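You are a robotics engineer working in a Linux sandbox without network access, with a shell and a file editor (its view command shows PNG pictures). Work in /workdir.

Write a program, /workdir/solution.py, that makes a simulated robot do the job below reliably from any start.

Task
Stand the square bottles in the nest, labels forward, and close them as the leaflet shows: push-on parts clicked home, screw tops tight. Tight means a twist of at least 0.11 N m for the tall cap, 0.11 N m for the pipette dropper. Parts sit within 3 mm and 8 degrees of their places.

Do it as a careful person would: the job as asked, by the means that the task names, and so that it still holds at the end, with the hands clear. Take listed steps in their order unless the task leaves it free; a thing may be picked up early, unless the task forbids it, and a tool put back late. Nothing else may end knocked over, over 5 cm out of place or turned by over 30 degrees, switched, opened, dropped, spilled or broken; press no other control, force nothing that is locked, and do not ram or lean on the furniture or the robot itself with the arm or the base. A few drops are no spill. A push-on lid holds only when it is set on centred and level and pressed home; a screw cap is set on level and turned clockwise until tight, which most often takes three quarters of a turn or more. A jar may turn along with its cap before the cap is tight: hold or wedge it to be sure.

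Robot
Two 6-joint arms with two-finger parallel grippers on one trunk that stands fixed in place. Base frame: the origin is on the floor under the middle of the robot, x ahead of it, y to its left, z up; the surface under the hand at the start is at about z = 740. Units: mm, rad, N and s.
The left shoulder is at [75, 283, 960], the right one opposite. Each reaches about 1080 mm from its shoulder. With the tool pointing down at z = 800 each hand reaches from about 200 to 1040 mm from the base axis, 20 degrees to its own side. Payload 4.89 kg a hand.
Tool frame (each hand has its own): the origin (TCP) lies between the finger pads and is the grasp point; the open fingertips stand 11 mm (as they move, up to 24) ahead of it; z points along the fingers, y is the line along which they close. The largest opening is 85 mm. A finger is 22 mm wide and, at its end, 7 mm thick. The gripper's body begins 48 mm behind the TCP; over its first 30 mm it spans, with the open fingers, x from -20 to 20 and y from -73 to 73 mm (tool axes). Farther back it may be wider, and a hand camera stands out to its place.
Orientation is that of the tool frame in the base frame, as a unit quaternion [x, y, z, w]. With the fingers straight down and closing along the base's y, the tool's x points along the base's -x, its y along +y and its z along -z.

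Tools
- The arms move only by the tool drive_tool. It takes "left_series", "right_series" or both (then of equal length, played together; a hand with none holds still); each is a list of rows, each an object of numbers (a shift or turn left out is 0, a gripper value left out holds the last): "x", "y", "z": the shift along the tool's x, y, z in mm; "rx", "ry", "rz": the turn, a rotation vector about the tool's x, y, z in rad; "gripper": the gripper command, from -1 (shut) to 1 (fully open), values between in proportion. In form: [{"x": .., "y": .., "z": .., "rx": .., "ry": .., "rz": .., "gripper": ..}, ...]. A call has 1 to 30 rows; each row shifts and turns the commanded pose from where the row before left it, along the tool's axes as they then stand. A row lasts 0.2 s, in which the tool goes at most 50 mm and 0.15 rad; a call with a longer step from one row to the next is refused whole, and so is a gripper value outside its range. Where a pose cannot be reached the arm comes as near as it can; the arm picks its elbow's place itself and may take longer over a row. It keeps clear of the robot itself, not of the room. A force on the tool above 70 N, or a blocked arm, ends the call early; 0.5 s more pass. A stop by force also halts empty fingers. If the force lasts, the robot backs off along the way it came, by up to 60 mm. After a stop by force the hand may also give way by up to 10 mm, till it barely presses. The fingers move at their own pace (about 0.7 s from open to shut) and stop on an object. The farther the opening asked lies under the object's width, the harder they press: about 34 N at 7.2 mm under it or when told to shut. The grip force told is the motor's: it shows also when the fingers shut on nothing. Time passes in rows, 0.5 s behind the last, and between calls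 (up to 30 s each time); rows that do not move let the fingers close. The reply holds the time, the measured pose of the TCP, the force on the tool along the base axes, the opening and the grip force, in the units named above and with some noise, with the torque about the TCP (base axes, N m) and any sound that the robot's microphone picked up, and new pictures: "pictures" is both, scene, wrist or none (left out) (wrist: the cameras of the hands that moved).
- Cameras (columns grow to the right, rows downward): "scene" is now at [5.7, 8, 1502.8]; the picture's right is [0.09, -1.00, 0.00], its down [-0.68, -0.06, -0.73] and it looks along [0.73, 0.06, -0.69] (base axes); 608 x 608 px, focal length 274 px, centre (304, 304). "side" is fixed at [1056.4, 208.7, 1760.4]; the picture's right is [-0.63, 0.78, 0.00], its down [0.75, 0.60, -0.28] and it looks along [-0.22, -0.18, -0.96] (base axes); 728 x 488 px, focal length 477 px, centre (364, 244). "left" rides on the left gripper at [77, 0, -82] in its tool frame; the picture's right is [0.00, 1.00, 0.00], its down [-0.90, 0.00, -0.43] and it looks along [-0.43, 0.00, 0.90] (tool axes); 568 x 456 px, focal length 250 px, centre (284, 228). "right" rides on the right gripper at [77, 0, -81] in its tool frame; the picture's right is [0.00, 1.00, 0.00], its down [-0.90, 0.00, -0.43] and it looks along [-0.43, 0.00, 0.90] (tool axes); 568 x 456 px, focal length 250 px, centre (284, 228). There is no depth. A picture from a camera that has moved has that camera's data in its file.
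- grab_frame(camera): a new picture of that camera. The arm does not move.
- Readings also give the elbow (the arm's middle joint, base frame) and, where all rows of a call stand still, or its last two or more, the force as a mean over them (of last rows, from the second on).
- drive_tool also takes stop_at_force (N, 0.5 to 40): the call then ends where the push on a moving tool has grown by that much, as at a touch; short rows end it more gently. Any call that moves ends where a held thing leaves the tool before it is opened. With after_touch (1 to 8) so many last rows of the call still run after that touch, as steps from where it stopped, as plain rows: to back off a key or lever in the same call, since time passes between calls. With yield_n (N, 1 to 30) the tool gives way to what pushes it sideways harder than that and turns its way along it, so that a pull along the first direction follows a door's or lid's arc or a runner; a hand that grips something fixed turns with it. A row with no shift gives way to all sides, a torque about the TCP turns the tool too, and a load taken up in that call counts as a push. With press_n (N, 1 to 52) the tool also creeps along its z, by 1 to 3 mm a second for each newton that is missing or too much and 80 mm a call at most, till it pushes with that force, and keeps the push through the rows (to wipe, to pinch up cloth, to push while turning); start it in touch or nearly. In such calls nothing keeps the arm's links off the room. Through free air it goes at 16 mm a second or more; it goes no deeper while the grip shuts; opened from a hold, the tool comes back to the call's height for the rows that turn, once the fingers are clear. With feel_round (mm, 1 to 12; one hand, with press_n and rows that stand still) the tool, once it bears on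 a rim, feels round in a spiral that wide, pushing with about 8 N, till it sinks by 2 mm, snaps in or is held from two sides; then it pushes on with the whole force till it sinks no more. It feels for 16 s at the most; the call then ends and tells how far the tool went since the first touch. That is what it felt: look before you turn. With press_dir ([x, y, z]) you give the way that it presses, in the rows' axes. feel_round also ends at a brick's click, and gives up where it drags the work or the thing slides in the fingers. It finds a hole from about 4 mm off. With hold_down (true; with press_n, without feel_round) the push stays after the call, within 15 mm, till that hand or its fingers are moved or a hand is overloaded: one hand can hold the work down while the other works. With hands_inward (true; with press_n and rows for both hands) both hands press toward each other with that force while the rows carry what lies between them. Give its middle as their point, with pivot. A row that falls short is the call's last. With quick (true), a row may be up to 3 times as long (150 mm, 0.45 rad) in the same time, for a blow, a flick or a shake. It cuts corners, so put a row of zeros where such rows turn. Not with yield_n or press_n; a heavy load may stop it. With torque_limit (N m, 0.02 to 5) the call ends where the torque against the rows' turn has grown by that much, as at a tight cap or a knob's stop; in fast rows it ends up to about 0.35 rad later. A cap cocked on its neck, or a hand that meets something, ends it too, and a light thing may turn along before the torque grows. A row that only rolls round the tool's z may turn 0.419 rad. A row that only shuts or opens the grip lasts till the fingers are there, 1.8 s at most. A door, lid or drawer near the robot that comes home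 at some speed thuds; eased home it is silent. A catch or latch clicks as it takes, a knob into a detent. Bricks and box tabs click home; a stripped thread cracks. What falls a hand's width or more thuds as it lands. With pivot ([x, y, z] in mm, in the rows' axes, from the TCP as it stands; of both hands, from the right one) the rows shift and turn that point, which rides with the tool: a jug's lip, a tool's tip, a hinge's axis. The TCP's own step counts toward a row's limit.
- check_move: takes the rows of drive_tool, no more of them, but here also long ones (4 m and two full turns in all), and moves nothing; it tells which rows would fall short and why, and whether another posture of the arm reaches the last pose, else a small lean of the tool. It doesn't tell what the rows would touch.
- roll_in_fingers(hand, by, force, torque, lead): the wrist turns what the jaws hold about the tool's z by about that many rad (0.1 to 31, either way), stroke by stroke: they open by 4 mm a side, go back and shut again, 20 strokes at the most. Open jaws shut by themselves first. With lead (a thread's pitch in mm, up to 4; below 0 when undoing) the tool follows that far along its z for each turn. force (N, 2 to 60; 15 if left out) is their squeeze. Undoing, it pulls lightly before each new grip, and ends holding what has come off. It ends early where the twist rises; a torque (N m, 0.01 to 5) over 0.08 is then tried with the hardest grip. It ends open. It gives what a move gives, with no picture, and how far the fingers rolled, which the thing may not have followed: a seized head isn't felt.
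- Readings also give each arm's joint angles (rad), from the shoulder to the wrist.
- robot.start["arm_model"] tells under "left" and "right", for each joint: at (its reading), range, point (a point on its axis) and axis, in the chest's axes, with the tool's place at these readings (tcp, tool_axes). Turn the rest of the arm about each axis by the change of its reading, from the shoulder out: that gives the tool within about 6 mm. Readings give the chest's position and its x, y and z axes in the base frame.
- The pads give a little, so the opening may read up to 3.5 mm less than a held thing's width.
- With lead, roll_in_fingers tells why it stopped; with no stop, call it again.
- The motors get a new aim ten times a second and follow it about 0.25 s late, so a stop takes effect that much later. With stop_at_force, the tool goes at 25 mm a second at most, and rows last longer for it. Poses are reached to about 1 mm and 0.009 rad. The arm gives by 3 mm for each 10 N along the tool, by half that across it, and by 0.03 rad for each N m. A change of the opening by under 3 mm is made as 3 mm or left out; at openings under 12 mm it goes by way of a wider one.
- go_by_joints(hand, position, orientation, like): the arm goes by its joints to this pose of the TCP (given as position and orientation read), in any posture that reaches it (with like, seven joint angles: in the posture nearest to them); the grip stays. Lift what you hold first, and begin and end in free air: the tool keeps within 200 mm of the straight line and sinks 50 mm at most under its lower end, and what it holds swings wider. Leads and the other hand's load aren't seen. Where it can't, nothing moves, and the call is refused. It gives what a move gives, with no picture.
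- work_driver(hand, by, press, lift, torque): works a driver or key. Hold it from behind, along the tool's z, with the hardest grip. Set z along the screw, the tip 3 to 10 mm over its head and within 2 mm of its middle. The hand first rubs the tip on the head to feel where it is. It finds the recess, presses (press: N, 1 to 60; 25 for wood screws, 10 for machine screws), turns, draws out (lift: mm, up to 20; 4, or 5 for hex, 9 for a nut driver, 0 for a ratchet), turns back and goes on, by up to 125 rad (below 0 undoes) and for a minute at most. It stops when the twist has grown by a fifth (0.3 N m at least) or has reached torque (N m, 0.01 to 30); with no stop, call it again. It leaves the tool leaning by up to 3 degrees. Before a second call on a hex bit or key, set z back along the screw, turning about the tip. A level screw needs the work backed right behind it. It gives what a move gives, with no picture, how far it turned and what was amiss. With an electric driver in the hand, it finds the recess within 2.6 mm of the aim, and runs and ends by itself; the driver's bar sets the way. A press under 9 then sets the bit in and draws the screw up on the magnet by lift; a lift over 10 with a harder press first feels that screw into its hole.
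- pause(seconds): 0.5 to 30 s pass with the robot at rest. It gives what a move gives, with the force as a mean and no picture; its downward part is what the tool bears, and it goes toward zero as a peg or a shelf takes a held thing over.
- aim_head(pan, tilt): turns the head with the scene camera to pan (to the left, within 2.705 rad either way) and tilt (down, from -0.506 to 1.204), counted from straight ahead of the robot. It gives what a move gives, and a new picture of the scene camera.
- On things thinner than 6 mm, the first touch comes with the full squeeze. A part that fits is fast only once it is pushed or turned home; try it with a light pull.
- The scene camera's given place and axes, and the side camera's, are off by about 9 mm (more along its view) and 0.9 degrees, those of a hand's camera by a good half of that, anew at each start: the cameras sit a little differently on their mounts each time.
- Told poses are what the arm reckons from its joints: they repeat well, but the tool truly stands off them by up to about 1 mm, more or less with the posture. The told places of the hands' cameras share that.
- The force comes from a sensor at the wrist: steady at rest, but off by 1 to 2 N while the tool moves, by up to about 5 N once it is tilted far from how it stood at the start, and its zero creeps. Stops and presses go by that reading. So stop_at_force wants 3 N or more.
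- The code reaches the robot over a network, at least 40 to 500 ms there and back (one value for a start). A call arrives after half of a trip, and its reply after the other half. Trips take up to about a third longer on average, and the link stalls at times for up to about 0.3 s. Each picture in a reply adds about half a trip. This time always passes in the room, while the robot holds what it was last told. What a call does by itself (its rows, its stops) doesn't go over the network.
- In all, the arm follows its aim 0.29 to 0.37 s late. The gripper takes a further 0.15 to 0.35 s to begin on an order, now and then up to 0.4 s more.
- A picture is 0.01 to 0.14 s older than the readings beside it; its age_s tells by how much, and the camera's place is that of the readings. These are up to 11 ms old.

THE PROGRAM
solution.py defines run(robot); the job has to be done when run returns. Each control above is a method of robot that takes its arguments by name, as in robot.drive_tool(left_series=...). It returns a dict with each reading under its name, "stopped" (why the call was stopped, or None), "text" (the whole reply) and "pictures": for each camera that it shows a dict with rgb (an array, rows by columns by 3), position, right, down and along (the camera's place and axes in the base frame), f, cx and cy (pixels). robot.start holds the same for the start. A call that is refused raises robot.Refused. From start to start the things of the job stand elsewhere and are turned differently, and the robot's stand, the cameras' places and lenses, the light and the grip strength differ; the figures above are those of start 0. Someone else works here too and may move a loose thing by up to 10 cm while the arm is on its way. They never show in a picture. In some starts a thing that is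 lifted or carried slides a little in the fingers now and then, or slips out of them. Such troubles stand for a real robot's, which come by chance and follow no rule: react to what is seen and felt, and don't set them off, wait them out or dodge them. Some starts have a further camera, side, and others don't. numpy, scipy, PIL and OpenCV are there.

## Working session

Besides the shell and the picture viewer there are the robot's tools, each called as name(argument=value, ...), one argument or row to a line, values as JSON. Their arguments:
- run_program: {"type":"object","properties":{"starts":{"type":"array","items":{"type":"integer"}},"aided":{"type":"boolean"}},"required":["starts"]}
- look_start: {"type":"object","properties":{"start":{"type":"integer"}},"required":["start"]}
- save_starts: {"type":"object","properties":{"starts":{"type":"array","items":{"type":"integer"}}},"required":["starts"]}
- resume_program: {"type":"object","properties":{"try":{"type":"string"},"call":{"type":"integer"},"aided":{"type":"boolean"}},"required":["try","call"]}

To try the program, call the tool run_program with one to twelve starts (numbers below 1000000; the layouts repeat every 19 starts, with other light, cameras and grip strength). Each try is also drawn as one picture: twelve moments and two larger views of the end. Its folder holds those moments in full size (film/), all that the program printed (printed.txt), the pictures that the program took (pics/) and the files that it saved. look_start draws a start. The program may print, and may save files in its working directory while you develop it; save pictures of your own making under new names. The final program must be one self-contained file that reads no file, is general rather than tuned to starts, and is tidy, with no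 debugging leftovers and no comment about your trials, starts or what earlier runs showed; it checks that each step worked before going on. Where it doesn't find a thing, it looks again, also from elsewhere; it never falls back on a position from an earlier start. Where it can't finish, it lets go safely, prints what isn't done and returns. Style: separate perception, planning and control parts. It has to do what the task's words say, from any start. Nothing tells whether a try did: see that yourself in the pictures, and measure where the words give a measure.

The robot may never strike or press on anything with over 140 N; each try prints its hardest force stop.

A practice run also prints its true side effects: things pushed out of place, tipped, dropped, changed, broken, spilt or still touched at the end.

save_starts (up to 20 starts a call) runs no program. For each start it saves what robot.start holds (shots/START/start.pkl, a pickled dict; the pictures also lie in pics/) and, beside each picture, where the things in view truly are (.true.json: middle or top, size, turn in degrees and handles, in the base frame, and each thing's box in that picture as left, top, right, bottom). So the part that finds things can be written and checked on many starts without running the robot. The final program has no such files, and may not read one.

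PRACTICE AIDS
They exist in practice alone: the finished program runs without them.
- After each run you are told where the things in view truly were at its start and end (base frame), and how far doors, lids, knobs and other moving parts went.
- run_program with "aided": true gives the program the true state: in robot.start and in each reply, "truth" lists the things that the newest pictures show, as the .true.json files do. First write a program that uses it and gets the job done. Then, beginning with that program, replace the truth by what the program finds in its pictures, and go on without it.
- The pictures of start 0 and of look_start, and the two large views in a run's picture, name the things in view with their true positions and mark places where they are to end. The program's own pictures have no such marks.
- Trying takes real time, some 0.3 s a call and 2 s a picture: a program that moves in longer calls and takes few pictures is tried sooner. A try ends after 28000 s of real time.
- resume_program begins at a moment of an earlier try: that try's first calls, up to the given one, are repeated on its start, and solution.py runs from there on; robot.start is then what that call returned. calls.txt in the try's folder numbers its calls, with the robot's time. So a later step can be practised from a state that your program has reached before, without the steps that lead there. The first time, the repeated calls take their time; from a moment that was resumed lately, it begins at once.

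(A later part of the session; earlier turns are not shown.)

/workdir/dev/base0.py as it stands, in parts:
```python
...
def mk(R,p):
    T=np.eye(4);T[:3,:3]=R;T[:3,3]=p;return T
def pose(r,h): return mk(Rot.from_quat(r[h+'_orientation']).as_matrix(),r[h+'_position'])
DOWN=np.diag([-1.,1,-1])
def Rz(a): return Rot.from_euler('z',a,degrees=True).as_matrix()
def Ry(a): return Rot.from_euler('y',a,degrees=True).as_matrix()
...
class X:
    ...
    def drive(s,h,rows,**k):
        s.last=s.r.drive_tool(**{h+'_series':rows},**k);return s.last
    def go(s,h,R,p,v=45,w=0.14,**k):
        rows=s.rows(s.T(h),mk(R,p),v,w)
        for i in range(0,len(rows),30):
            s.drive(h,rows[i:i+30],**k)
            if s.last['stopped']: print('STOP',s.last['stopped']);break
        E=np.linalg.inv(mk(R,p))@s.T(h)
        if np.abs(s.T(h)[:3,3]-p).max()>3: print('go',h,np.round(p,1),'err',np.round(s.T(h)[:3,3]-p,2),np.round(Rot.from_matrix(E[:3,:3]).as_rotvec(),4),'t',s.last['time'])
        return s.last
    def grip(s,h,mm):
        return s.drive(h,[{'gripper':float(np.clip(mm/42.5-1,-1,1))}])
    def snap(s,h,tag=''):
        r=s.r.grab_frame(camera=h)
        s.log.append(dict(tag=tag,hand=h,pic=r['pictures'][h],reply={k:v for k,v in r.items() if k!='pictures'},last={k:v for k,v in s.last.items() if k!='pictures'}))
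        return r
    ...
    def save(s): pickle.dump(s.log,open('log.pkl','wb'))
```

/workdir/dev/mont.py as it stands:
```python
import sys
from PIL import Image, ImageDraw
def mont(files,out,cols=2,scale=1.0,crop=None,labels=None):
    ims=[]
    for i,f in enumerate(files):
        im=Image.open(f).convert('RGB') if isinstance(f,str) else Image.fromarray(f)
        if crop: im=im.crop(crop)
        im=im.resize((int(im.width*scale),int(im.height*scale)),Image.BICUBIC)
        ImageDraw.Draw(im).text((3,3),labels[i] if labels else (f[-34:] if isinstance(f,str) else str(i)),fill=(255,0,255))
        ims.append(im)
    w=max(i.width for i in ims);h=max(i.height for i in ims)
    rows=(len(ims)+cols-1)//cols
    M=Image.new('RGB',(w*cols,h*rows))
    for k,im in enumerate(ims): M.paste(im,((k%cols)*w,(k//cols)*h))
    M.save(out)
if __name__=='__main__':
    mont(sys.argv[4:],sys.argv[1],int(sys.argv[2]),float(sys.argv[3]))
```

run_program(
  starts=[18],
  aided=true,
)

```text
start 18: the program ran to its end; ended at 281 s after 173 calls; force stops 1, the hardest at 86 N; side effects: none; picture: runs/004_start18/film.png
truly, at the start (base frame, mm): amber square bottle middle [796.0, -198.0, 791.0], turned -140.0 degrees; blue square bottle middle [785.0, -91.0, 791.0], turned -15.0 degrees; green square bottle middle [577.0, -189.0, 791.0], turned -112.0 degrees; drip insert middle [769.0, -3.0, 758.0], turned 36.0 degrees; tall cap middle [545.0, 372.0, 764.0], turned 140.0 degrees; pour spout middle [837.0, 184.0, 752.0], turned -50.0 degrees; dust cap middle [743.0, 288.0, 755.0], turned 9.0 degrees; pipette dropper middle [741.0, 417.0, 754.0], turned -157.0 degrees; stapler middle [690.0, 660.0, 916.0], turned -100.0 degrees; stapler arm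 middle [690.0, 658.0, 941.0], turned to -0.0 degrees (shut 0.0, open 9.0); closure trial leaflet middle [408.0, -32.0, 873.0], turned 90.0 degrees; marker pen middle [450.0, 660.0, 909.0], turned -170.0 degrees; tape dispenser middle [900.0, 650.0, 936.0], turned -90.0 degrees; bottle nest middle [690.0, 90.0, 766.0], turned 90.0 degrees; closure trial board middle [670.0, 90.0, 770.0], turned 90.0 degrees; cheesecloth middle [620.0, -409.0, 768.0], its own corners [[636.0, -391.0, 749.0], [677.0, -301.0, 744.0], [644.0, -474.0, 770.0], [580.0, -558.0, 741.0]], 21% lying open
truly, at the end (base frame, mm): amber square bottle middle [796.0, -198.0, 791.0], turned -140.0 degrees; blue square bottle middle [785.0, -91.0, 791.0], turned -15.0 degrees; green square bottle middle [577.0, -189.0, 791.0], turned -112.0 degrees; drip insert middle [770.0, -4.0, 759.0], turned -49.0 degrees; tall cap middle [545.0, 372.0, 764.0], turned 140.0 degrees; pour spout middle [837.0, 184.0, 752.0], turned -50.0 degrees; dust cap middle [746.0, 287.0, 755.0], turned -10.0 degrees; pipette dropper middle [768.0, 463.0, 754.0], turned -168.0 degrees; cheesecloth middle [620.0, -409.0, 768.0], its own corners [[636.0, -391.0, 749.0], [677.0, -301.0, 744.0], [644.0, -474.0, 770.0], [580.0, -558.0, 741.0]], 21% lying open; closure trial leaflet middle [407.0, -31.0, 873.0], turned 90.0 degrees; stapler middle [690.0, 660.0, 916.0], turned -100.0 degrees; stapler arm middle [690.0, 658.0, 941.0], turned to -0.0 degrees (shut 0.0, open 9.0); bottle nest middle [690.0, 90.0, 766.0], turned 90.0 degrees; closure trial board middle [670.0, 90.0, 770.0], turned 90.0 degrees; marker pen middle [450.0, 660.0, 909.0], turned -170.0 degrees; tape dispenser middle [900.0, 650.0, 936.0], turned -90.0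 degrees
truly, parts that move: stapler arm turns from 0 (shut) to 9 (open) degrees: -0 at the start, -0 to -0 on the way, -0 at the end
.4 886. ] err [ -0.9   0.4 -10.3] [ 0.1759  0.0877 -2.0268] t 22.8
go left [743. 226. 875.] err [-25.2 -20.7   3.6] [ 0.1578 -0.0211  1.8026] t 60.9
go left [743. 226. 778.] err [-24.4 -20.   99.6] [ 0.1597 -0.0228  1.8067] t 62.0
go left [689.3 257.  875. ] err [ 28.79 -49.     2.8 ] [ 0.1044 -0.0887  0.7515] t 65.2
go left [689.3 257.  778. ] err [ 28.59 -46.1   98.4 ] [ 0.0963 -0.0823  0.7435] t 66.4
STOP stopped in row 3 (left hand): the force on the tool passed its limit at 86 N (the readings are from after the stop); the commanded pose is now the measured one
go left [753.9 219.4 778.2] err [ 0.04  0.49 11.28] [ 0.0059 -0.0036 -0.0009] t 83.7
go left [788.9 437.3 770. ] err [1.83 1.68 4.5 ] [-0.0122 -0.0004  0.0008] t 109.7
go left [790.7 438.8 875. ] err [-2.2 -0.1 -5.5] [0.0122 0.0004 0.0019] t 113.3
go right [738.5 -37.4 886. ] err [-0.2 -0.7 -9.8] [-0.1598  0.0789  1.8227] t 174.0
go right [805.4 -53.2 875. ] err [-44.34  60.56   0.4 ] [-0.0021 -0.0042  1.8918] t 227.8
go right [805.4 -53.2 806. ] err [-44.34  61.56  69.2 ] [-0.0021 -0.0042  1.8938] t 228.9
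STOP stopped in row 8 (right hand): the arm was blocked (upper arm on something outside); the commanded pose is now the measured one
go right [870.4 144.2 875. ] err [-19.22 -47.27  21.4 ] [-0.1296 -0.1331 -0.6676] t 244.5
STOP stopped in row 2 (right hand): the arm was blocked (upper arm on something outside); the commanded pose is now the measured one
go right [870.4 144.2 773. ] err [-17.22 -46.97 147.7 ] [-0.1429 -0.1425 -0.6348] t 246.5
STOP stopped in row 2 (right hand): the arm was blocked (upper arm on something outside); the commanded pose is now the measured one
go right [879.  133.9 875. ] err [-22.34 -37.4   60.2 ] [-0.2603  0.1826 -0.5819] t 249.8
STOP stopped in row 2 (right hand): the arm was blocked (upper arm on something outside); the commanded pose is now the measured one
go right [879.  133.9 774.3] err [-21.54 -37.6  172.42] [-0.2665  0.1692 -0.5678] t 250.9
STOP stopped in row 2 (right hand): the arm was blocked (upper arm on something outside); the commanded pose is now the measured one
go right [887.1 226.  875. ] err [ -27.8  -126.84   81.9 ] [0.1561 0.0663 0.9055] t 254.2
STOP stopped in row 3 (right hand): the arm was blocked (upper arm on something outside); the commanded pose is now the measured one
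go right [887.1 226.  784.3] err [ -25.4  -123.44  192.02] [0.1402 0.0373 0.8476] t 256.2
go right [ 750 -150  900] err [ 0.5 -0.8 -3.9] [-0.006  0.004 -0.002] t 260.8
```

```bash
cd /workdir; cat > dev/c2.py <<'E'
import sys;sys.path.insert(0,'dev')
from base0 import *
from mont import mont
L=pickle.load(open('runs/004_start18/log.pkl','rb'))
for i,l in enumerate(L): print(i,l['tag'],l['last'][l['hand']+'_joint angles']) if l['tag']=='spout' else 0
idx=[10,13,15,16,17,19,20,21,32,33,35,39,40,41,42,4]
mont([L[i]['pic']['rgb'] for i in idx],'pics/m1.png',4,0.85,labels=[str(i) for i in idx])
E
python3 dev/c2.py
```

```text
36 spout [0.447, 1.265, 0.0, 0.169, 1.63, 1.613, 0.679]
37 spout [0.447, 1.269, 0.0, 0.108, 1.604, 1.625, 0.705]
38 spout [0.449, 1.281, 0.0, 0.023, 1.588, 1.614, 0.613]
```

View /workdir/pics/m1.png

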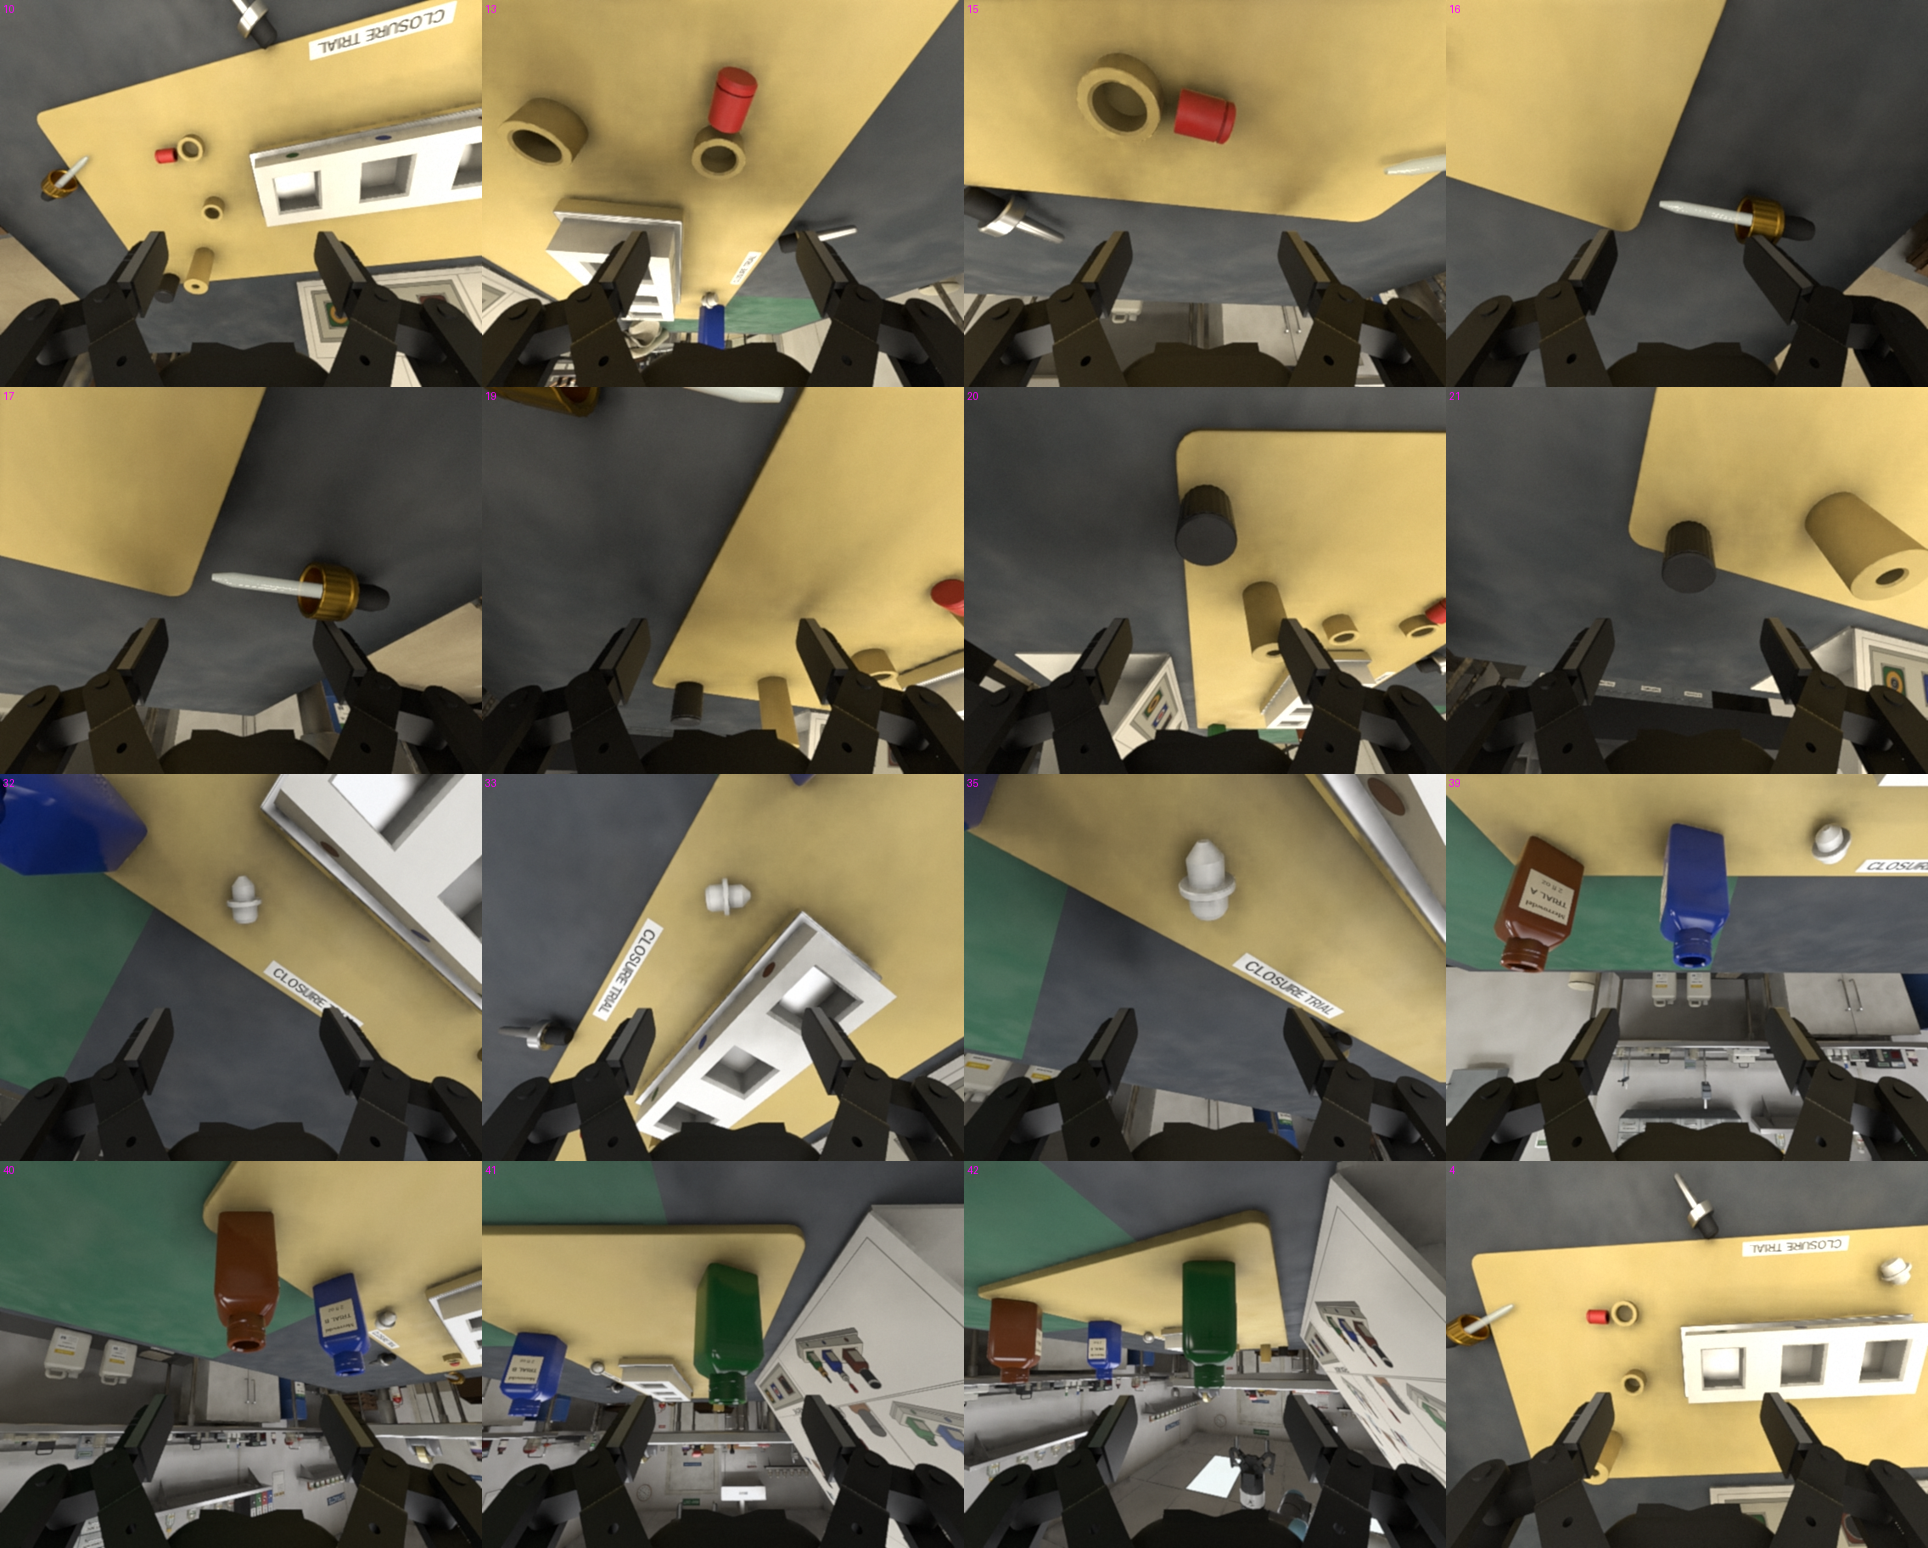

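```bash
cd /workdir; cat > dev/c3.py <<'E'
import sys;sys.path.insert(0,'dev')
from base0 import *
np.set_printoptions(suppress=True,precision=2,linewidth=200)
L=pickle.load(open('runs/004_start18/log.pkl','rb'))
S=pickle.load(open('shots/18/start.pkl','rb'))
def fk(m,q):
    T=np.eye(4)
    for a,p,q0,qq in zip(m['axis'],m['point'],m['at'],q):
        a=np.array(a);p=np.array(p)
        if not a.any(): continue
        R=Rot.from_rotvec(a/np.linalg.norm(a)*(qq-q0)).as_matrix();T=T@mk(R,p-R@p)
    T=T@mk(np.array(m['tool_axes']).T,m['tcp']);T[2,3]+=960;return T
for i in [0,1,2,3,5,6,7,8,12,20,22,23,24,25,27,28,29,30,35,42]:
    l=L[i];h=l['hand'];p=l['pic'];C=mk(np.c_[p['right'],p['down'],p['along']],p['position'])
    T=pose(l['last'],h);E=np.linalg.inv(T)@C;F=fk(S['arm_model'][h],l['last'][h+'_joint angles'])
    print(i,h[0],E[:3,3],Rot.from_matrix(E[:3,:3]).as_euler('ZYX',degrees=True),'fk',F[:3,3]-T[:3,3],'world',C[:3,3]-(T@[77,0,-81.3,1])[:3],l['last'][h+'_ft_force'],l['last'][h+'_torque'])
print(L[0]['pic'].keys())
E
python3 dev/c3.py; head -c 600 runs/004_start18/printed.txt
```

```text
0 l [ 76.4   -0.45 -81.7 ] [ 89.92  -0.06 -25.47] fk [0.13 0.03 0.18] world [ 0.6  -0.45  0.4 ] [0.5, 0.6, -0.3] [-0.07, 0.08, 0.01]
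1 l [ 76.3   -0.12 -81.04] [ 89.93   0.03 -25.55] fk [ 0.5  -0.18  0.72] world [ 0.26 -0.67 -0.26] [0.6, 1.1, -0.2] [-0.16, 0.06, 0.02]
2 l [ 76.32   0.3  -81.32] [ 89.94   0.06 -25.57] fk [-0.11 -0.4   0.22] world [-0.08 -0.74  0.02] [0.3, 1.2, -0.4] [-0.18, 0.04, -0.03]
3 l [ 77.21   0.64 -81.24] [ 89.95  -0.06 -25.52] fk [-0.15  0.19 -0.72] world [ 0.33 -0.59 -0.02] [-0.2, 0.9, -0.2] [-0.15, -0.03, 0.01]
5 l [ 76.31   0.6  -81.05] [ 89.99  -0.02 -25.44] fk [-0.15 -0.01 -0.96] world [ 0.6  -0.73  0.13] [-0.2, 1.2, -2.4] [-0.3, 0.0, 0.07]
6 l [ 76.41   0.27 -81.55] [ 90.03   0.07 -25.61] fk [-0.    0.45 -0.25] world [ 0.27 -0.64 -0.02] [0.7, -0.4, 0.0] [0.01, 0.1, 0.02]
7 l [ 77.01   0.27 -81.34] [ 89.95   0.06 -25.51] fk [-0.11  0.26 -0.13] world [ 0.08 -0.26  0.03] [1.7, 1.5, -0.4] [-0.2, 0.24, 0.07]
8 l [ 76.86  -0.52 -81.18] [ 90.02  -0.08 -25.56] fk [-0.05 -0.19  0.2 ] world [ 0.08 -0.52 -0.16] [1.6, 1.0, 0.1] [-0.13, 0.2, 0.08]
12 l [ 76.51  -0.62 -81.26] [ 89.91  -0.06 -25.4 ] fk [-0.01  0.14 -0.08] world [ 0.48 -0.63 -0.04] [0.1, 1.3, 0.6] [-0.16, 0.01, 0.0]
20 l [ 76.16   0.24 -81.3 ] [ 89.95  -0.   -25.48] fk [-0.36 -0.07 -0.12] world [ 0.24 -0.79  0.29] [0.9, 1.7, -1.3] [-0.27, 0.14, 0.01]
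22 r [ 78.1    1.31 -80.8 ] [ 89.91  -0.08 -25.51] fk [-0.23  0.97  0.17] world [-1.1   1.31 -0.5 ] [0.8, 0.1, 0.1] [-0.01, 0.11, 0.0]
23 r [ 76.49   1.51 -81.01] [ 89.92  -0.06 -25.55] fk [0.51 0.03 0.21] world [-1.05  1.2  -0.29] [0.9, 0.5, 0.4] [-0.07, 0.12, -0.01]
24 r [ 75.4    0.38 -80.86] [ 89.91   0.01 -25.52] fk [-0.46 -0.16  0.36] world [-1.13  1.19 -0.45] [0.7, 0.0, 0.5] [0.01, 0.11, -0.01]
25 r [ 75.47  -0.81 -81.33] [ 89.87   0.02 -25.48] fk [ 0.27 -0.06  0.56] world [-1.35  1.07 -0.23] [0.4, -0.1, 0.7] [0.03, 0.07, 0.01]
27 r [ 76.27   1.13 -80.49] [ 89.95   0.07 -25.42] fk [ 0.   -0.58 -1.08] world [-1.13  1.03 -0.34] [0.9, 0.9, -0.2] [-0.11, 0.13, 0.03]
28 r [ 75.79   1.34 -81.01] [ 89.98  -0.01 -25.58] fk [-0.29  0.03 -0.67] world [-1.34  0.97 -0.78] [0.7, -0.5, 0.4] [0.11, 0.08, -0.02]
29 r [ 75.89  -1.01 -80.62] [ 89.93   0.04 -25.43] fk [-0.19  0.1  -0.12] world [-1.1   1.22 -0.15] [0.5, 0.2, 0.1] [-0.04, 0.04, 0.01]
30 r [ 77.87   1.01 -80.72] [ 89.9   -0.06 -25.46] fk [-0.07  0.58  0.08] world [-1.02  1.01 -0.25] [1.1, -0.1, 0.6] [-0.01, 0.12, 0.0]
35 r [ 77.38   1.37 -81.09] [ 90.01  -0.04 -25.44] fk [ 0.28 -0.46 -0.57] world [-1.03  0.94 -0.33] [0.5, 0.5, 0.6] [-0.06, 0.11, 0.0]
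42 r [ 76.77   1.59 -80.66] [ 90.    -0.01 -25.38] fk [ 0.13 -0.14  0.61] world [-1.23  1.22 -0.12] [-1.0, 1.7, -0.1] [-0.14, -0.01, -0.24]
dict_keys(['position', 'right', 'down', 'along', 'f', 'cx', 'cy', 'age_s', 'rgb'])
go left [698.5 197.4 886. ] err [ -0.9   0.4 -10.3] [ 0.1759  0.0877 -2.0268] t 22.8
go left [743. 226. 875.] err [-25.2 -20.7   3.6] [ 0.1578 -0.0211  1.8026] t 60.9
go left [743. 226. 778.] err [-24.4 -20.   99.6] [ 0.1597 -0.0228  1.8067] t 62.0
go left [689.3 257.  875. ] err [ 28.79 -49.     2.8 ] [ 0.1044 -0.0887  0.7515] t 65.2
go left [689.3 257.  778. ] err [ 28.59 -46.1   98.4 ] [ 0.0963 -0.0823  0.7435] t 66.4
STOP stopped in row 3 (left hand): the force on the tool passed its limit at 86 N (the readings are from after the stop); the commanded pose is now the measured one
go left [7
```

```bash
cd /workdir; cat > dev/ba.py <<'E'
import sys;sys.path.insert(0,'dev')
from base0 import *
import cv2
from scipy.optimize import least_squares
np.set_printoptions(suppress=True,precision=3,linewidth=200)
def camT(p):
    R=np.c_[p['right'],p['down'],p['along']];u,_,v=np.linalg.svd(R);return mk(u@v,p['position'])
def matches(pics):
    sift=cv2.SIFT_create(contrastThreshold=0.015,enable_precise_upscale=True)
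    mask=np.full((456,568),255,np.uint8);mask[330:]=0;mask[265:,100:210]=0;mask[265:,360:470]=0
    F=[sift.detectAndCompute(cv2.cvtColor(p['rgb'],cv2.COLOR_RGB2GRAY),mask) for p in pics]
    M=[];bf=cv2.BFMatcher()
    for i in range(len(pics)):
        for j in range(i):
            for a,b in bf.knnMatch(F[i][1],F[j][1],k=2):
                if a.distance<0.7*b.distance and F[i][0][a.queryIdx].size<10 and F[j][0][a.trainIdx].size<10: M.append((i,j,*F[i][0][a.queryIdx].pt,*F[j][0][a.trainIdx].pt))
    return np.array(M)
def solve(pics,M,free):
    C=np.array([camT(p) for p in pics]);I=M[:,0].astype(int);J=M[:,1].astype(int)
    def res(v):
        x=np.zeros(11);x[free]=v
        D=mk(Rot.from_rotvec(x[3:6]/57.3).as_matrix(),x[:3]);T=C@D;f=250.5+x[6]
        def ray(uv,k):
            n=(uv+0.5-[284+x[7],228+x[8]])/f;r2=(n**2).sum(1,keepdims=True);n=n*(1+x[9]*r2+x[10]*r2*r2)
            return np.einsum('nij,nj->ni',T[k,:3,:3],np.c_[n,np.ones(len(n))])
        a=ray(M[:,2:4],I);b=ray(M[:,4:6],J);t=T[J,:3,3]-T[I,:3,3]
        la=np.einsum('nji,nj->ni',T[I,:3,:3],np.cross(t,b));lb=np.einsum('nji,nj->ni',T[J,:3,:3],np.cross(t,a))
        return f*(a*np.cross(t,b)).sum(1)/np.sqrt((la[:,:2]**2).sum(1)+(lb[:,:2]**2).sum(1))
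    v=np.zeros(len(free))
    for s in (5,2,0.7,0.3): o=least_squares(res,v,loss='cauchy',f_scale=s);v=o.x
    r=res(v);sd=np.sqrt(np.diag(np.linalg.inv(o.jac.T@o.jac)))*0.3
    return v,sd,np.median(abs(r)),(abs(r)<0.6).sum(),len(r)
if __name__=='__main__':
  L=pickle.load(open(sys.argv[1],'rb'))
  for h in('left','right'):
    pics=[l['pic'] for l in L if l['hand']==h];M=matches(pics)
    for free in (list(range(6)),[0,1,2,3,4,5,6,9],list(range(11))): print(h,*solve(pics,M,free))
E
python3 dev/ba.py runs/004_start18/log.pkl
```

```text
left [-1.245  1.578 -5.639  0.194  0.405 -0.207] [0.054 0.154 0.171 0.034 0.013 0.032] 5.790080421563887 730 2339
left [-1.362  2.007 -5.928  0.284  0.415 -0.147 -1.118 -0.005] [0.078 0.192 0.332 0.044 0.017 0.033 0.327 0.002] 5.668263338822374 739 2339
left [  -4.564   82.772  -11.491  -47.227   -4.675   -5.25  -238.346    1.462   28.517   -0.005    0.   ] [0.176 0.349 0.593 0.3   0.332 0.265 0.057 0.121 0.375 0.    0.   ] 5.744445657684445 254 2339
right [-2.631 -0.311 -5.42   0.029 -0.205  0.169] [0.052 0.07  0.061 0.016 0.012 0.011] 2.505039667443542 1905 4669
right [-2.644 -0.282 -4.356  0.028 -0.196  0.155 -1.336 -0.   ] [0.05  0.07  0.14  0.016 0.012 0.011 0.142 0.001] 2.5097314948466494 1903 4669
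right [-2.462 -0.176 -4.132  0.076 -0.111  0.143 -1.854  0.634 -0.08  -0.005  0.003] [0.053 0.062 0.162 0.028 0.017 0.011 0.22  0.103 0.152 0.001 0.001] 2.477315312885274 1912 4669
```

```bash
cd /workdir; cat dev/base0.py > solution.py; cat >> solution.py <<'E'
def run(robot):
    x=X(robot)
    cam=np.array([77,0,-82.])
    def view(h,yaw,tilt,target,height,ahead,tag):
        R=Rz(yaw)@Ry(-tilt)@DOWN
        c=np.array(target,float)+Rz(yaw)@[-ahead,0,height]
        p=c-R@cam
        q=x.T(h)
        if q[2,3]<870: x.go(h,q[:3,:3],[q[0,3],q[1,3],875])
        if p[2]<870: x.go(h,R,[p[0],p[1],875])
        x.go(h,R,p); x.drive(h,[{},{},{}]); x.snap(h,tag)
    def at(h,R,p,tag):
        x.go(h,R,p); x.drive(h,[{},{},{}]); x.snap(h,tag)
    x.go('right',DOWN,[650,-300,1080])
    x.go('left',DOWN,[650,350,1080])
    view('left',-50,0,[837,184,740],115,5,'spout')
    view('left',-50,20,[837,184,740],95,35,'spout')
    view('left',-50,-20,[837,184,740],135,25,'spout')
    view('left',-140,0,[837,184,740],125,35,'spout')
    view('left',-170,20,[690,160,784],90,90,'nest')
    view('left',-170,-20,[690,160,784],130,0,'nest')
    view('left',-90,-20,[690,160,784],130,0,'nest')
    view('left',-90,20,[690,160,784],100,110,'nest')
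    view('left',-90,-20,[700,260,748],160,0,'hold')
    view('left',-90,-20,[575,305,800],130,0,'hold')
    # look at the right hand
    x.go('left',Rz(-90)@DOWN,[700,200,1000])
    x.go('right',DOWN,[740,-130,1000])
    RL=Rz(-90)@Ry(-64)@DOWN
    at('left',RL,[700,60,1130],'hand')
    x.grip('right',20)
    x.go('right',Rz(-90)@DOWN,[740,-130,1000]);x.drive('right',[{},{},{}]);x.snap('left','hand')
    x.go('right',DOWN,[740,-130,1000]);x.go('right',Rz(90)@DOWN,[740,-130,1000]);x.drive('right',[{},{},{}]);x.snap('left','hand')
    x.grip('right',85);x.snap('left','hand')
    at('left',RL,[620,250,1180],'hand')
    x.go('left',Rz(-90)@DOWN,[650,380,1050])
    x.go('right',Rz(90)@DOWN,[660,-100,880])
    for w in (85,70,55,45,37,29,21,14,7,0):
        x.grip('right',w)
        at('right',Rz(90)@DOWN,[660,-100,778],'grip')
        r=x.drive('right',[{'z':1}]*25,stop_at_force=4)
        print(w,r['right_grip_width'],r['right_position'],r['right_ft_force'],r['right_finger_force'],r['stopped'])
        x.go('right',Rz(90)@DOWN,[660,-100,785])
    print(r['text'])
    x.save()
E
```

```text
(no output)
```

run_program(
  starts=[18],
  aided=true,
)

```text
start 18: the program ran to its end; ended at 202 s after 131 calls; force stops 0; side effects: none; picture: runs/005_start18/film.png
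truly, at the start (base frame, mm): amber square bottle middle [796.0, -198.0, 791.0], turned -140.0 degrees; blue square bottle middle [785.0, -91.0, 791.0], turned -15.0 degrees; green square bottle middle [577.0, -189.0, 791.0], turned -112.0 degrees; drip insert middle [769.0, -3.0, 758.0], turned 36.0 degrees; tall cap middle [545.0, 372.0, 764.0], turned 140.0 degrees; pour spout middle [837.0, 184.0, 752.0], turned -50.0 degrees; dust cap middle [743.0, 288.0, 755.0], turned 9.0 degrees; pipette dropper middle [741.0, 417.0, 754.0], turned -157.0 degrees; stapler middle [690.0, 660.0, 916.0], turned -100.0 degrees; stapler arm middle [690.0, 658.0, 941.0], turned to -0.0 degrees (shut 0.0, open 9.0); closure trial leaflet middle [408.0, -32.0, 873.0], turned 90.0 degrees; marker pen middle [450.0, 660.0, 909.0], turned -170.0 degrees; tape dispenser middle [900.0, 650.0, 936.0], turned -90.0 degrees; bottle nest middle [690.0, 90.0, 766.0], turned 90.0 degrees; closure trial board middle [670.0, 90.0, 770.0], turned 90.0 degrees; cheesecloth middle [620.0, -409.0, 768.0], its own corners [[636.0, -391.0, 749.0], [677.0, -301.0, 744.0], [644.0, -474.0, 770.0], [580.0, -558.0, 741.0]], 21% lying open
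truly, at the end (base frame, mm): amber square bottle middle [796.0, -198.0, 791.0], turned -140.0 degrees; blue square bottle middle [785.0, -91.0, 791.0], turned -15.0 degrees; green square bottle middle [577.0, -189.0, 791.0], turned -112.0 degrees; drip insert middle [770.0, -4.0, 759.0], turned -49.0 degrees; tall cap middle [545.0, 372.0, 764.0], turned 140.0 degrees; pour spout middle [836.0, 186.0, 752.0], turned -36.0 degrees; dust cap middle [746.0, 287.0, 755.0], turned -10.0 degrees; pipette dropper middle [741.0, 417.0, 754.0], turned -157.0 degrees; bottle nest middle [690.0, 90.0, 766.0], turned 90.0 degrees; closure trial board middle [670.0, 90.0, 770.0], turned 90.0 degrees; closure trial leaflet middle [408.0, -32.0, 873.0], turned 90.0 degrees; stapler middle [690.0, 660.0, 916.0], turned -100.0 degrees; stapler arm middle [690.0, 658.0, 941.0], turned to -0.0 degrees (shut 0.0, open 9.0); cheesecloth middle [620.0, -409.0, 768.0], its own corners [[636.0, -391.0, 749.0], [677.0, -301.0, 744.0], [644.0, -474.0, 770.0], [580.0, -558.0, 741.0]], 21% lying open; marker pen middle [450.0, 660.0, 909.0], turned -170.0 degrees; tape dispenser middle [900.0, 650.0, 936.0], turned -90.0 degrees
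truly, parts that move: stapler arm turns from 0 (shut) to 9 (open) degrees: -0 at the start, -0 to -0 on the way, -0 at the end
ine, as far along as the tool got
45 45.2 [660.2, -100.1, 769.9] [-0.2, 0.6, 0.8] 0.2 stopped in row 11 (right hand): the force on the tool changed by as much as was asked; the commanded pose now lies on the row's line, as far along as the tool got
37 36.7 [660.4, -100.1, 770.8] [1.0, 0.3, 1.4] 0.0 stopped in row 11 (right hand): the force on the tool changed by as much as was asked; the commanded pose now lies on the row's line, as far along as the tool got
29 28.9 [660.5, -99.6, 771.4] [0.3, 0.1, 0.3] 0.1 stopped in row 10 (right hand): the force on the tool changed by as much as was asked; the commanded pose now lies on the row's line, as far along as the tool got
21 20.7 [660.1, -100.2, 772.0] [0.2, 0.1, 1.0] 0.1 stopped in row 10 (right hand): the force on the tool changed by as much as was asked; the commanded pose now lies on the row's line, as far along as the tool got
14 14.0 [659.8, -99.3, 772.2] [1.0, -0.1, 1.2] 0.0 stopped in row 10 (right hand): the force on the tool changed by as much as was asked; the commanded pose now lies on the row's line, as far along as the tool got
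7 5.9 [660.3, -100.5, 772.0] [0.7, -0.4, 1.3] 0.1 stopped in row 8 (right hand): the force on the tool changed by as much as was asked; the commanded pose now lies on the row's line, as far along as the tool got
0 0.0 [660.0, -100.6, 771.7] [1.1, 0.0, 0.7] 22.3 stopped in row 9 (right hand): the force on the tool changed by as much as was asked; the commanded pose now lies on the row's line, as far along as the tool got
time: 201.1
left_position: [650.3, 379.6, 1050.0]
left_orientation: [0.708, 0.706, -0.001, 0.001]
left_ft_force: [1.3, 1.0, -0.1]
left_torque: [-0.13, 0.18, 0.01]
left_grip_width: 85.0
left_finger_force: 0.1
left_joint angles: [-0.161, 0.222, 0.0, 1.562, 1.782, 1.569, -1.735]
left_elbow: [153.1, 427.9, 1375.1]
right_position: [660.0, -100.6, 771.7]
right_orientation: [-0.707, 0.708, 0.001, 0.0]
right_ft_force: [1.1, 0.0, 0.7]
right_torque: [0.03, 0.16, 0.01]
right_grip_width: 0.0
right_finger_force: 22.3
right_joint angles: [0.29, 0.716, 0.0, 1.602, 2.318, 1.567, -1.279]
right_elbow: [325.0, -334.0, 1281.0]
right joints allow a turn about the tool's z of: [4.189, -1.745]
chest position: [0.1, -0.1, 960.0]
chest axes: [[1.0, 0.0, 0.0], [0.0, 1.0, 0.0], [0.0, 0.0, 1.0]]
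head pan, tilt: [0.091, 0.932]
stopped in row 9 (right hand): the force on the tool changed by as much as was asked; the commanded pose now lies on the row's line, as far along as the tool got
```

```bash
cd /workdir; head -5 runs/005_start18/printed.txt | cut -c1-100; cat > dev/c2.py <<'E'
import sys;sys.path.insert(0,'dev')
from base0 import *
from mont import mont
L=pickle.load(open('runs/005_start18/log.pkl','rb'))
idx=[0,4,5,8,10,11,12,13,14,15,21,24]
mont([L[i]['pic']['rgb'] for i in idx],'pics/m1.png',4,0.85,labels=[str(i) for i in idx])
E
python3 dev/c2.py
```

```text
85 85.0 [660.8, -99.9, 758.8] [1.3, 0.0, 0.8] 0.5 stopped in row 23 (right hand): the force on the t
70 69.8 [660.4, -99.9, 764.4] [1.1, 0.3, 1.1] 0.3 stopped in row 17 (right hand): the force on the t
55 55.4 [660.2, -100.1, 767.8] [0.3, 0.3, 0.6] 0.2 stopped in row 14 (right hand): the force on the 
45 45.2 [660.2, -100.1, 769.9] [-0.2, 0.6, 0.8] 0.2 stopped in row 11 (right hand): the force on the
37 36.7 [660.4, -100.1, 770.8] [1.0, 0.3, 1.4] 0.0 stopped in row 11 (right hand): the force on the 
```

View /workdir/pics/m1.png

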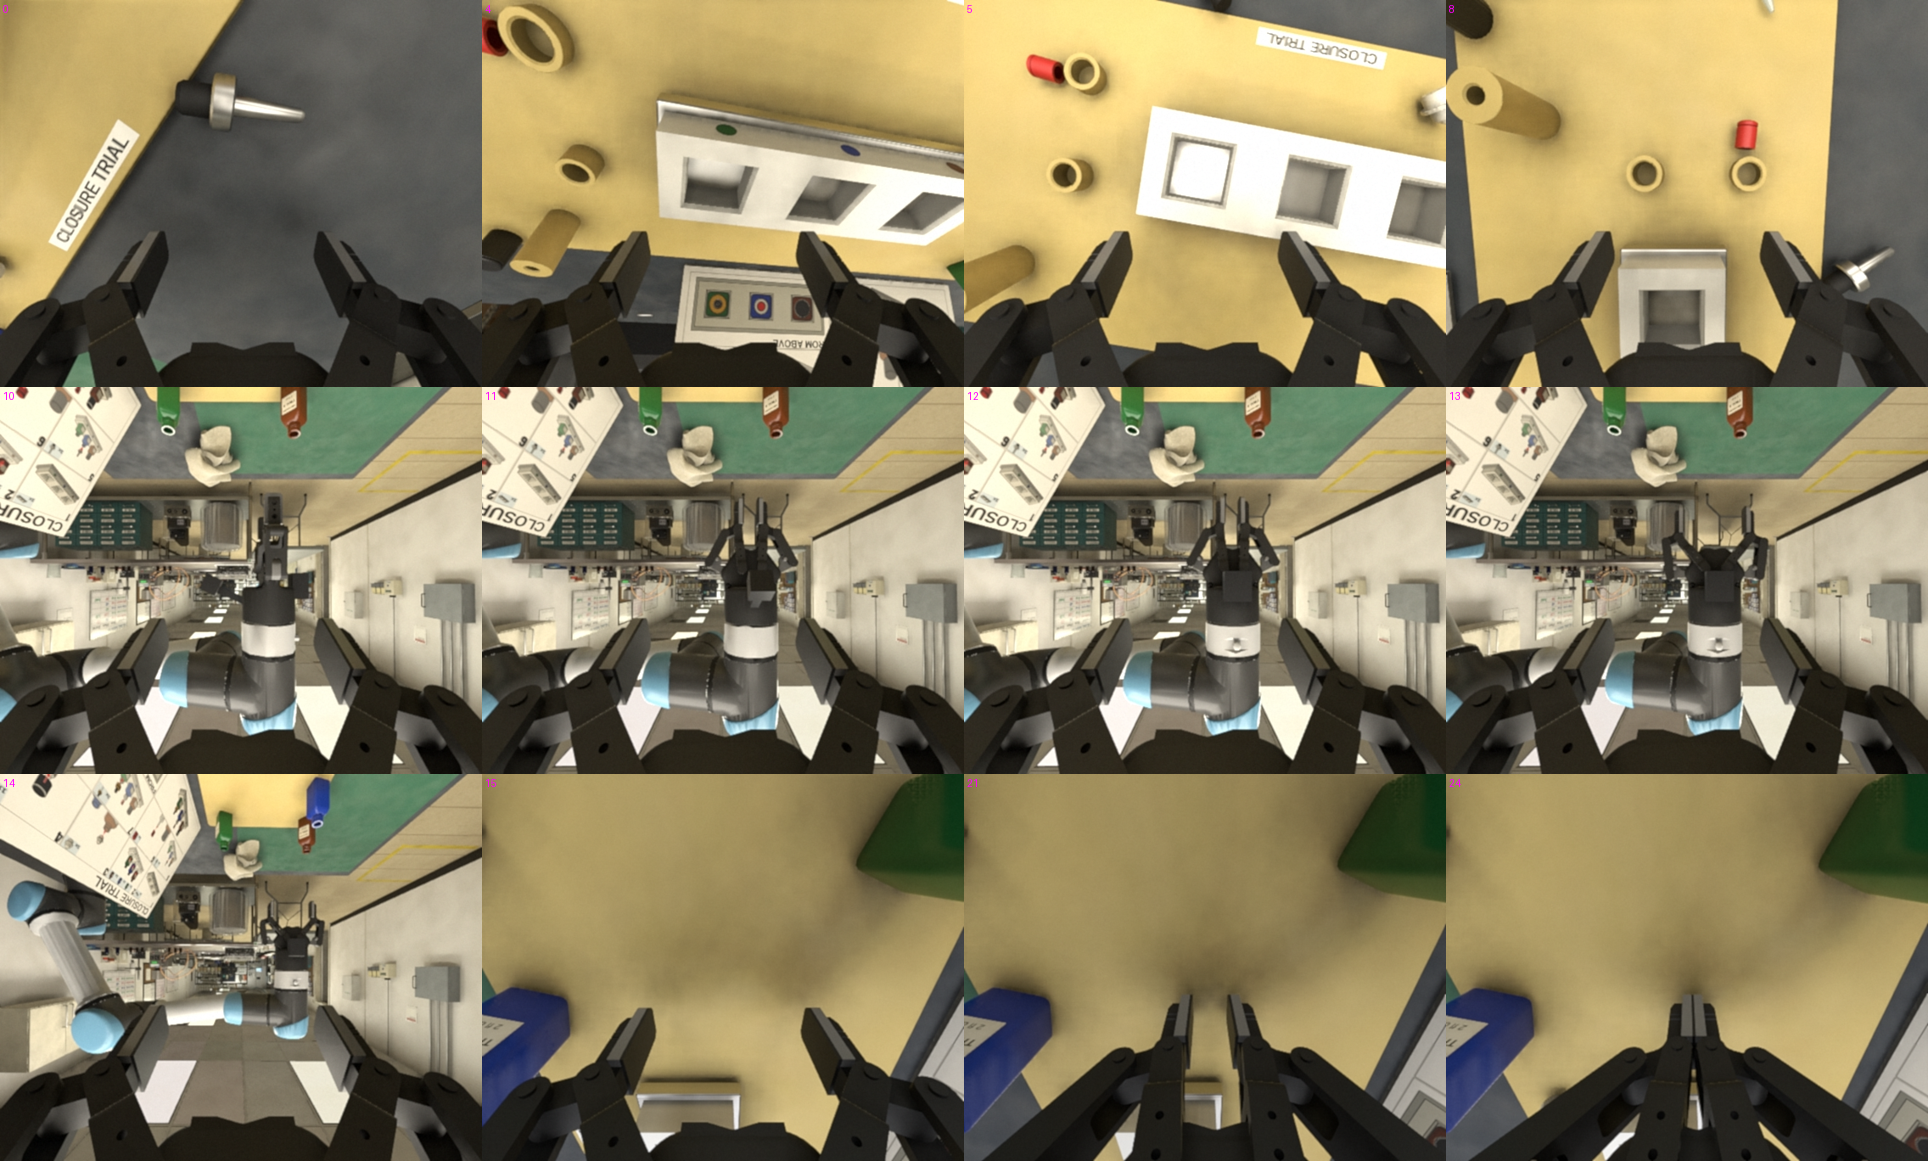

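```bash
cd /workdir; cat > dev/meas.py <<'E'
import sys;sys.path.insert(0,'dev')
from ba import *
from mont import mont
L4=pickle.load(open('runs/004_start18/log.pkl','rb'));L5=pickle.load(open('runs/005_start18/log.pkl','rb'))
if not os.path.exists('dev/cal18.pkl'):
    cal={}
    for h in('left','right'):
        pics=[l['pic'] for l in L4+L5[:10] if l['hand']==h];M=matches(pics);o=solve(pics,M,list(range(7)));print(h,*o);cal[h]=o[0]
    pickle.dump(cal,open('dev/cal18.pkl','wb'))
cal=pickle.load(open('dev/cal18.pkl','rb'))
def cam(l):
    x=cal[l['hand']];return camT(l['pic'])@mk(Rot.from_rotvec(x[3:6]/57.3).as_matrix(),x[:3]),250.5+x[6]
def proj(l,P):
    T,f=cam(l);Q=(np.array(P)-T[:3,3])@T[:3,:3];return Q[...,:2]/Q[...,2:]*f+[283.5,227.5]
def ray(l,uv):
    T,f=cam(l);return T[:3,3],T[:3,:3]@np.r_[(np.array(uv)-[283.5,227.5])/f,1]
def onz(l,uv,z):
    o,d=ray(l,uv);return o+d*(z-o[2])/d[2]
def rect(l,o,ex,ey,xr,yr,s,step=5,gam=1):
    o,ex,ey=map(lambda a:np.array(a,float),(o,ex,ey))
    X,Y=np.meshgrid(np.arange(xr[0]*s,xr[1]*s)/s,np.arange(yr[0]*s,yr[1]*s)/s)
    uv=proj(l,o+X[...,None]*ex+Y[...,None]*ey).astype(np.float32)
    im=cv2.remap(l['pic']['rgb'],uv[...,0],uv[...,1],cv2.INTER_CUBIC)
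    im=(255*(im/255.)**gam).astype(np.uint8)
    for x in range(-(-xr[0]//step)*step,xr[1],step):
        if x%(2*step)==0: cv2.putText(im,str(x),(int((x-xr[0])*s)-8,26),0,0.35,(255,0,0))
        for y in range(-(-yr[0]//step)*step,yr[1],step):
            cv2.circle(im,(int((x-xr[0])*s),int((y-yr[0])*s)),1,(255,0,0) if x%(2*step)==0 and y%(2*step)==0 else (0,200,255),-1)
    for y in range(-(-yr[0]//step)*step,yr[1],step):
        if y%(2*step)==0: cv2.putText(im,str(y),(0,int((y-yr[0])*s)+4),0,0.35,(255,0,0))
    return im
E
cat > dev/c2.py <<'E'
from meas import *
a=rect(L5[5],[690,90,784],[0,1,0],[1,0,0],(-120,130),(-55,55),3.8)
b=rect(L5[4],[690+33,90,748],[0,1,0],[0,0,-1],(-120,130),(-60,50),3.8)
c=rect(L5[10],[740,-130,1000],[0,0,1],[-1,0,0],(-30,330),(-60,180),2.6,10,0.6)
d=rect(L5[12],[740,-130,1000],[0,0,1],[-1,0,0],(-30,150),(-90,90),2.6,10,0.6)
e=rect(L5[13],[740,-130,1000],[0,0,1],[-1,0,0],(-30,150),(-90,90),2.6,10,0.6)
f=rect(L4[33],[690,90,752],[0,1,0],[1,0,0],(-130,120),(-55,55),3.8)
g=rect(L5[7],[690,90+105,748],[1,0,0],[0,0,-1],(-60,60),(-50,10),7)
mont([np.vstack([a,f]),np.vstack([b,np.pad(g,((0,0),(0,b.shape[1]-g.shape[1]),(0,0)))]),c,np.hstack([d,e])],'pics/m1.png',2)
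E
cd /workdir; PYTHONPATH=dev python3 dev/c2.py
```

```text
Traceback (most recent call last):
  File "/workdir/dev/c2.py", line 1, in <module>
    from meas import *
  File "/workdir/dev/meas.py", line 2, in <module>
    from ba import *
  File "/workdir/dev/ba.py", line 3, in <module>
    import cv2
ModuleNotFoundError: No module named 'cv2'
```

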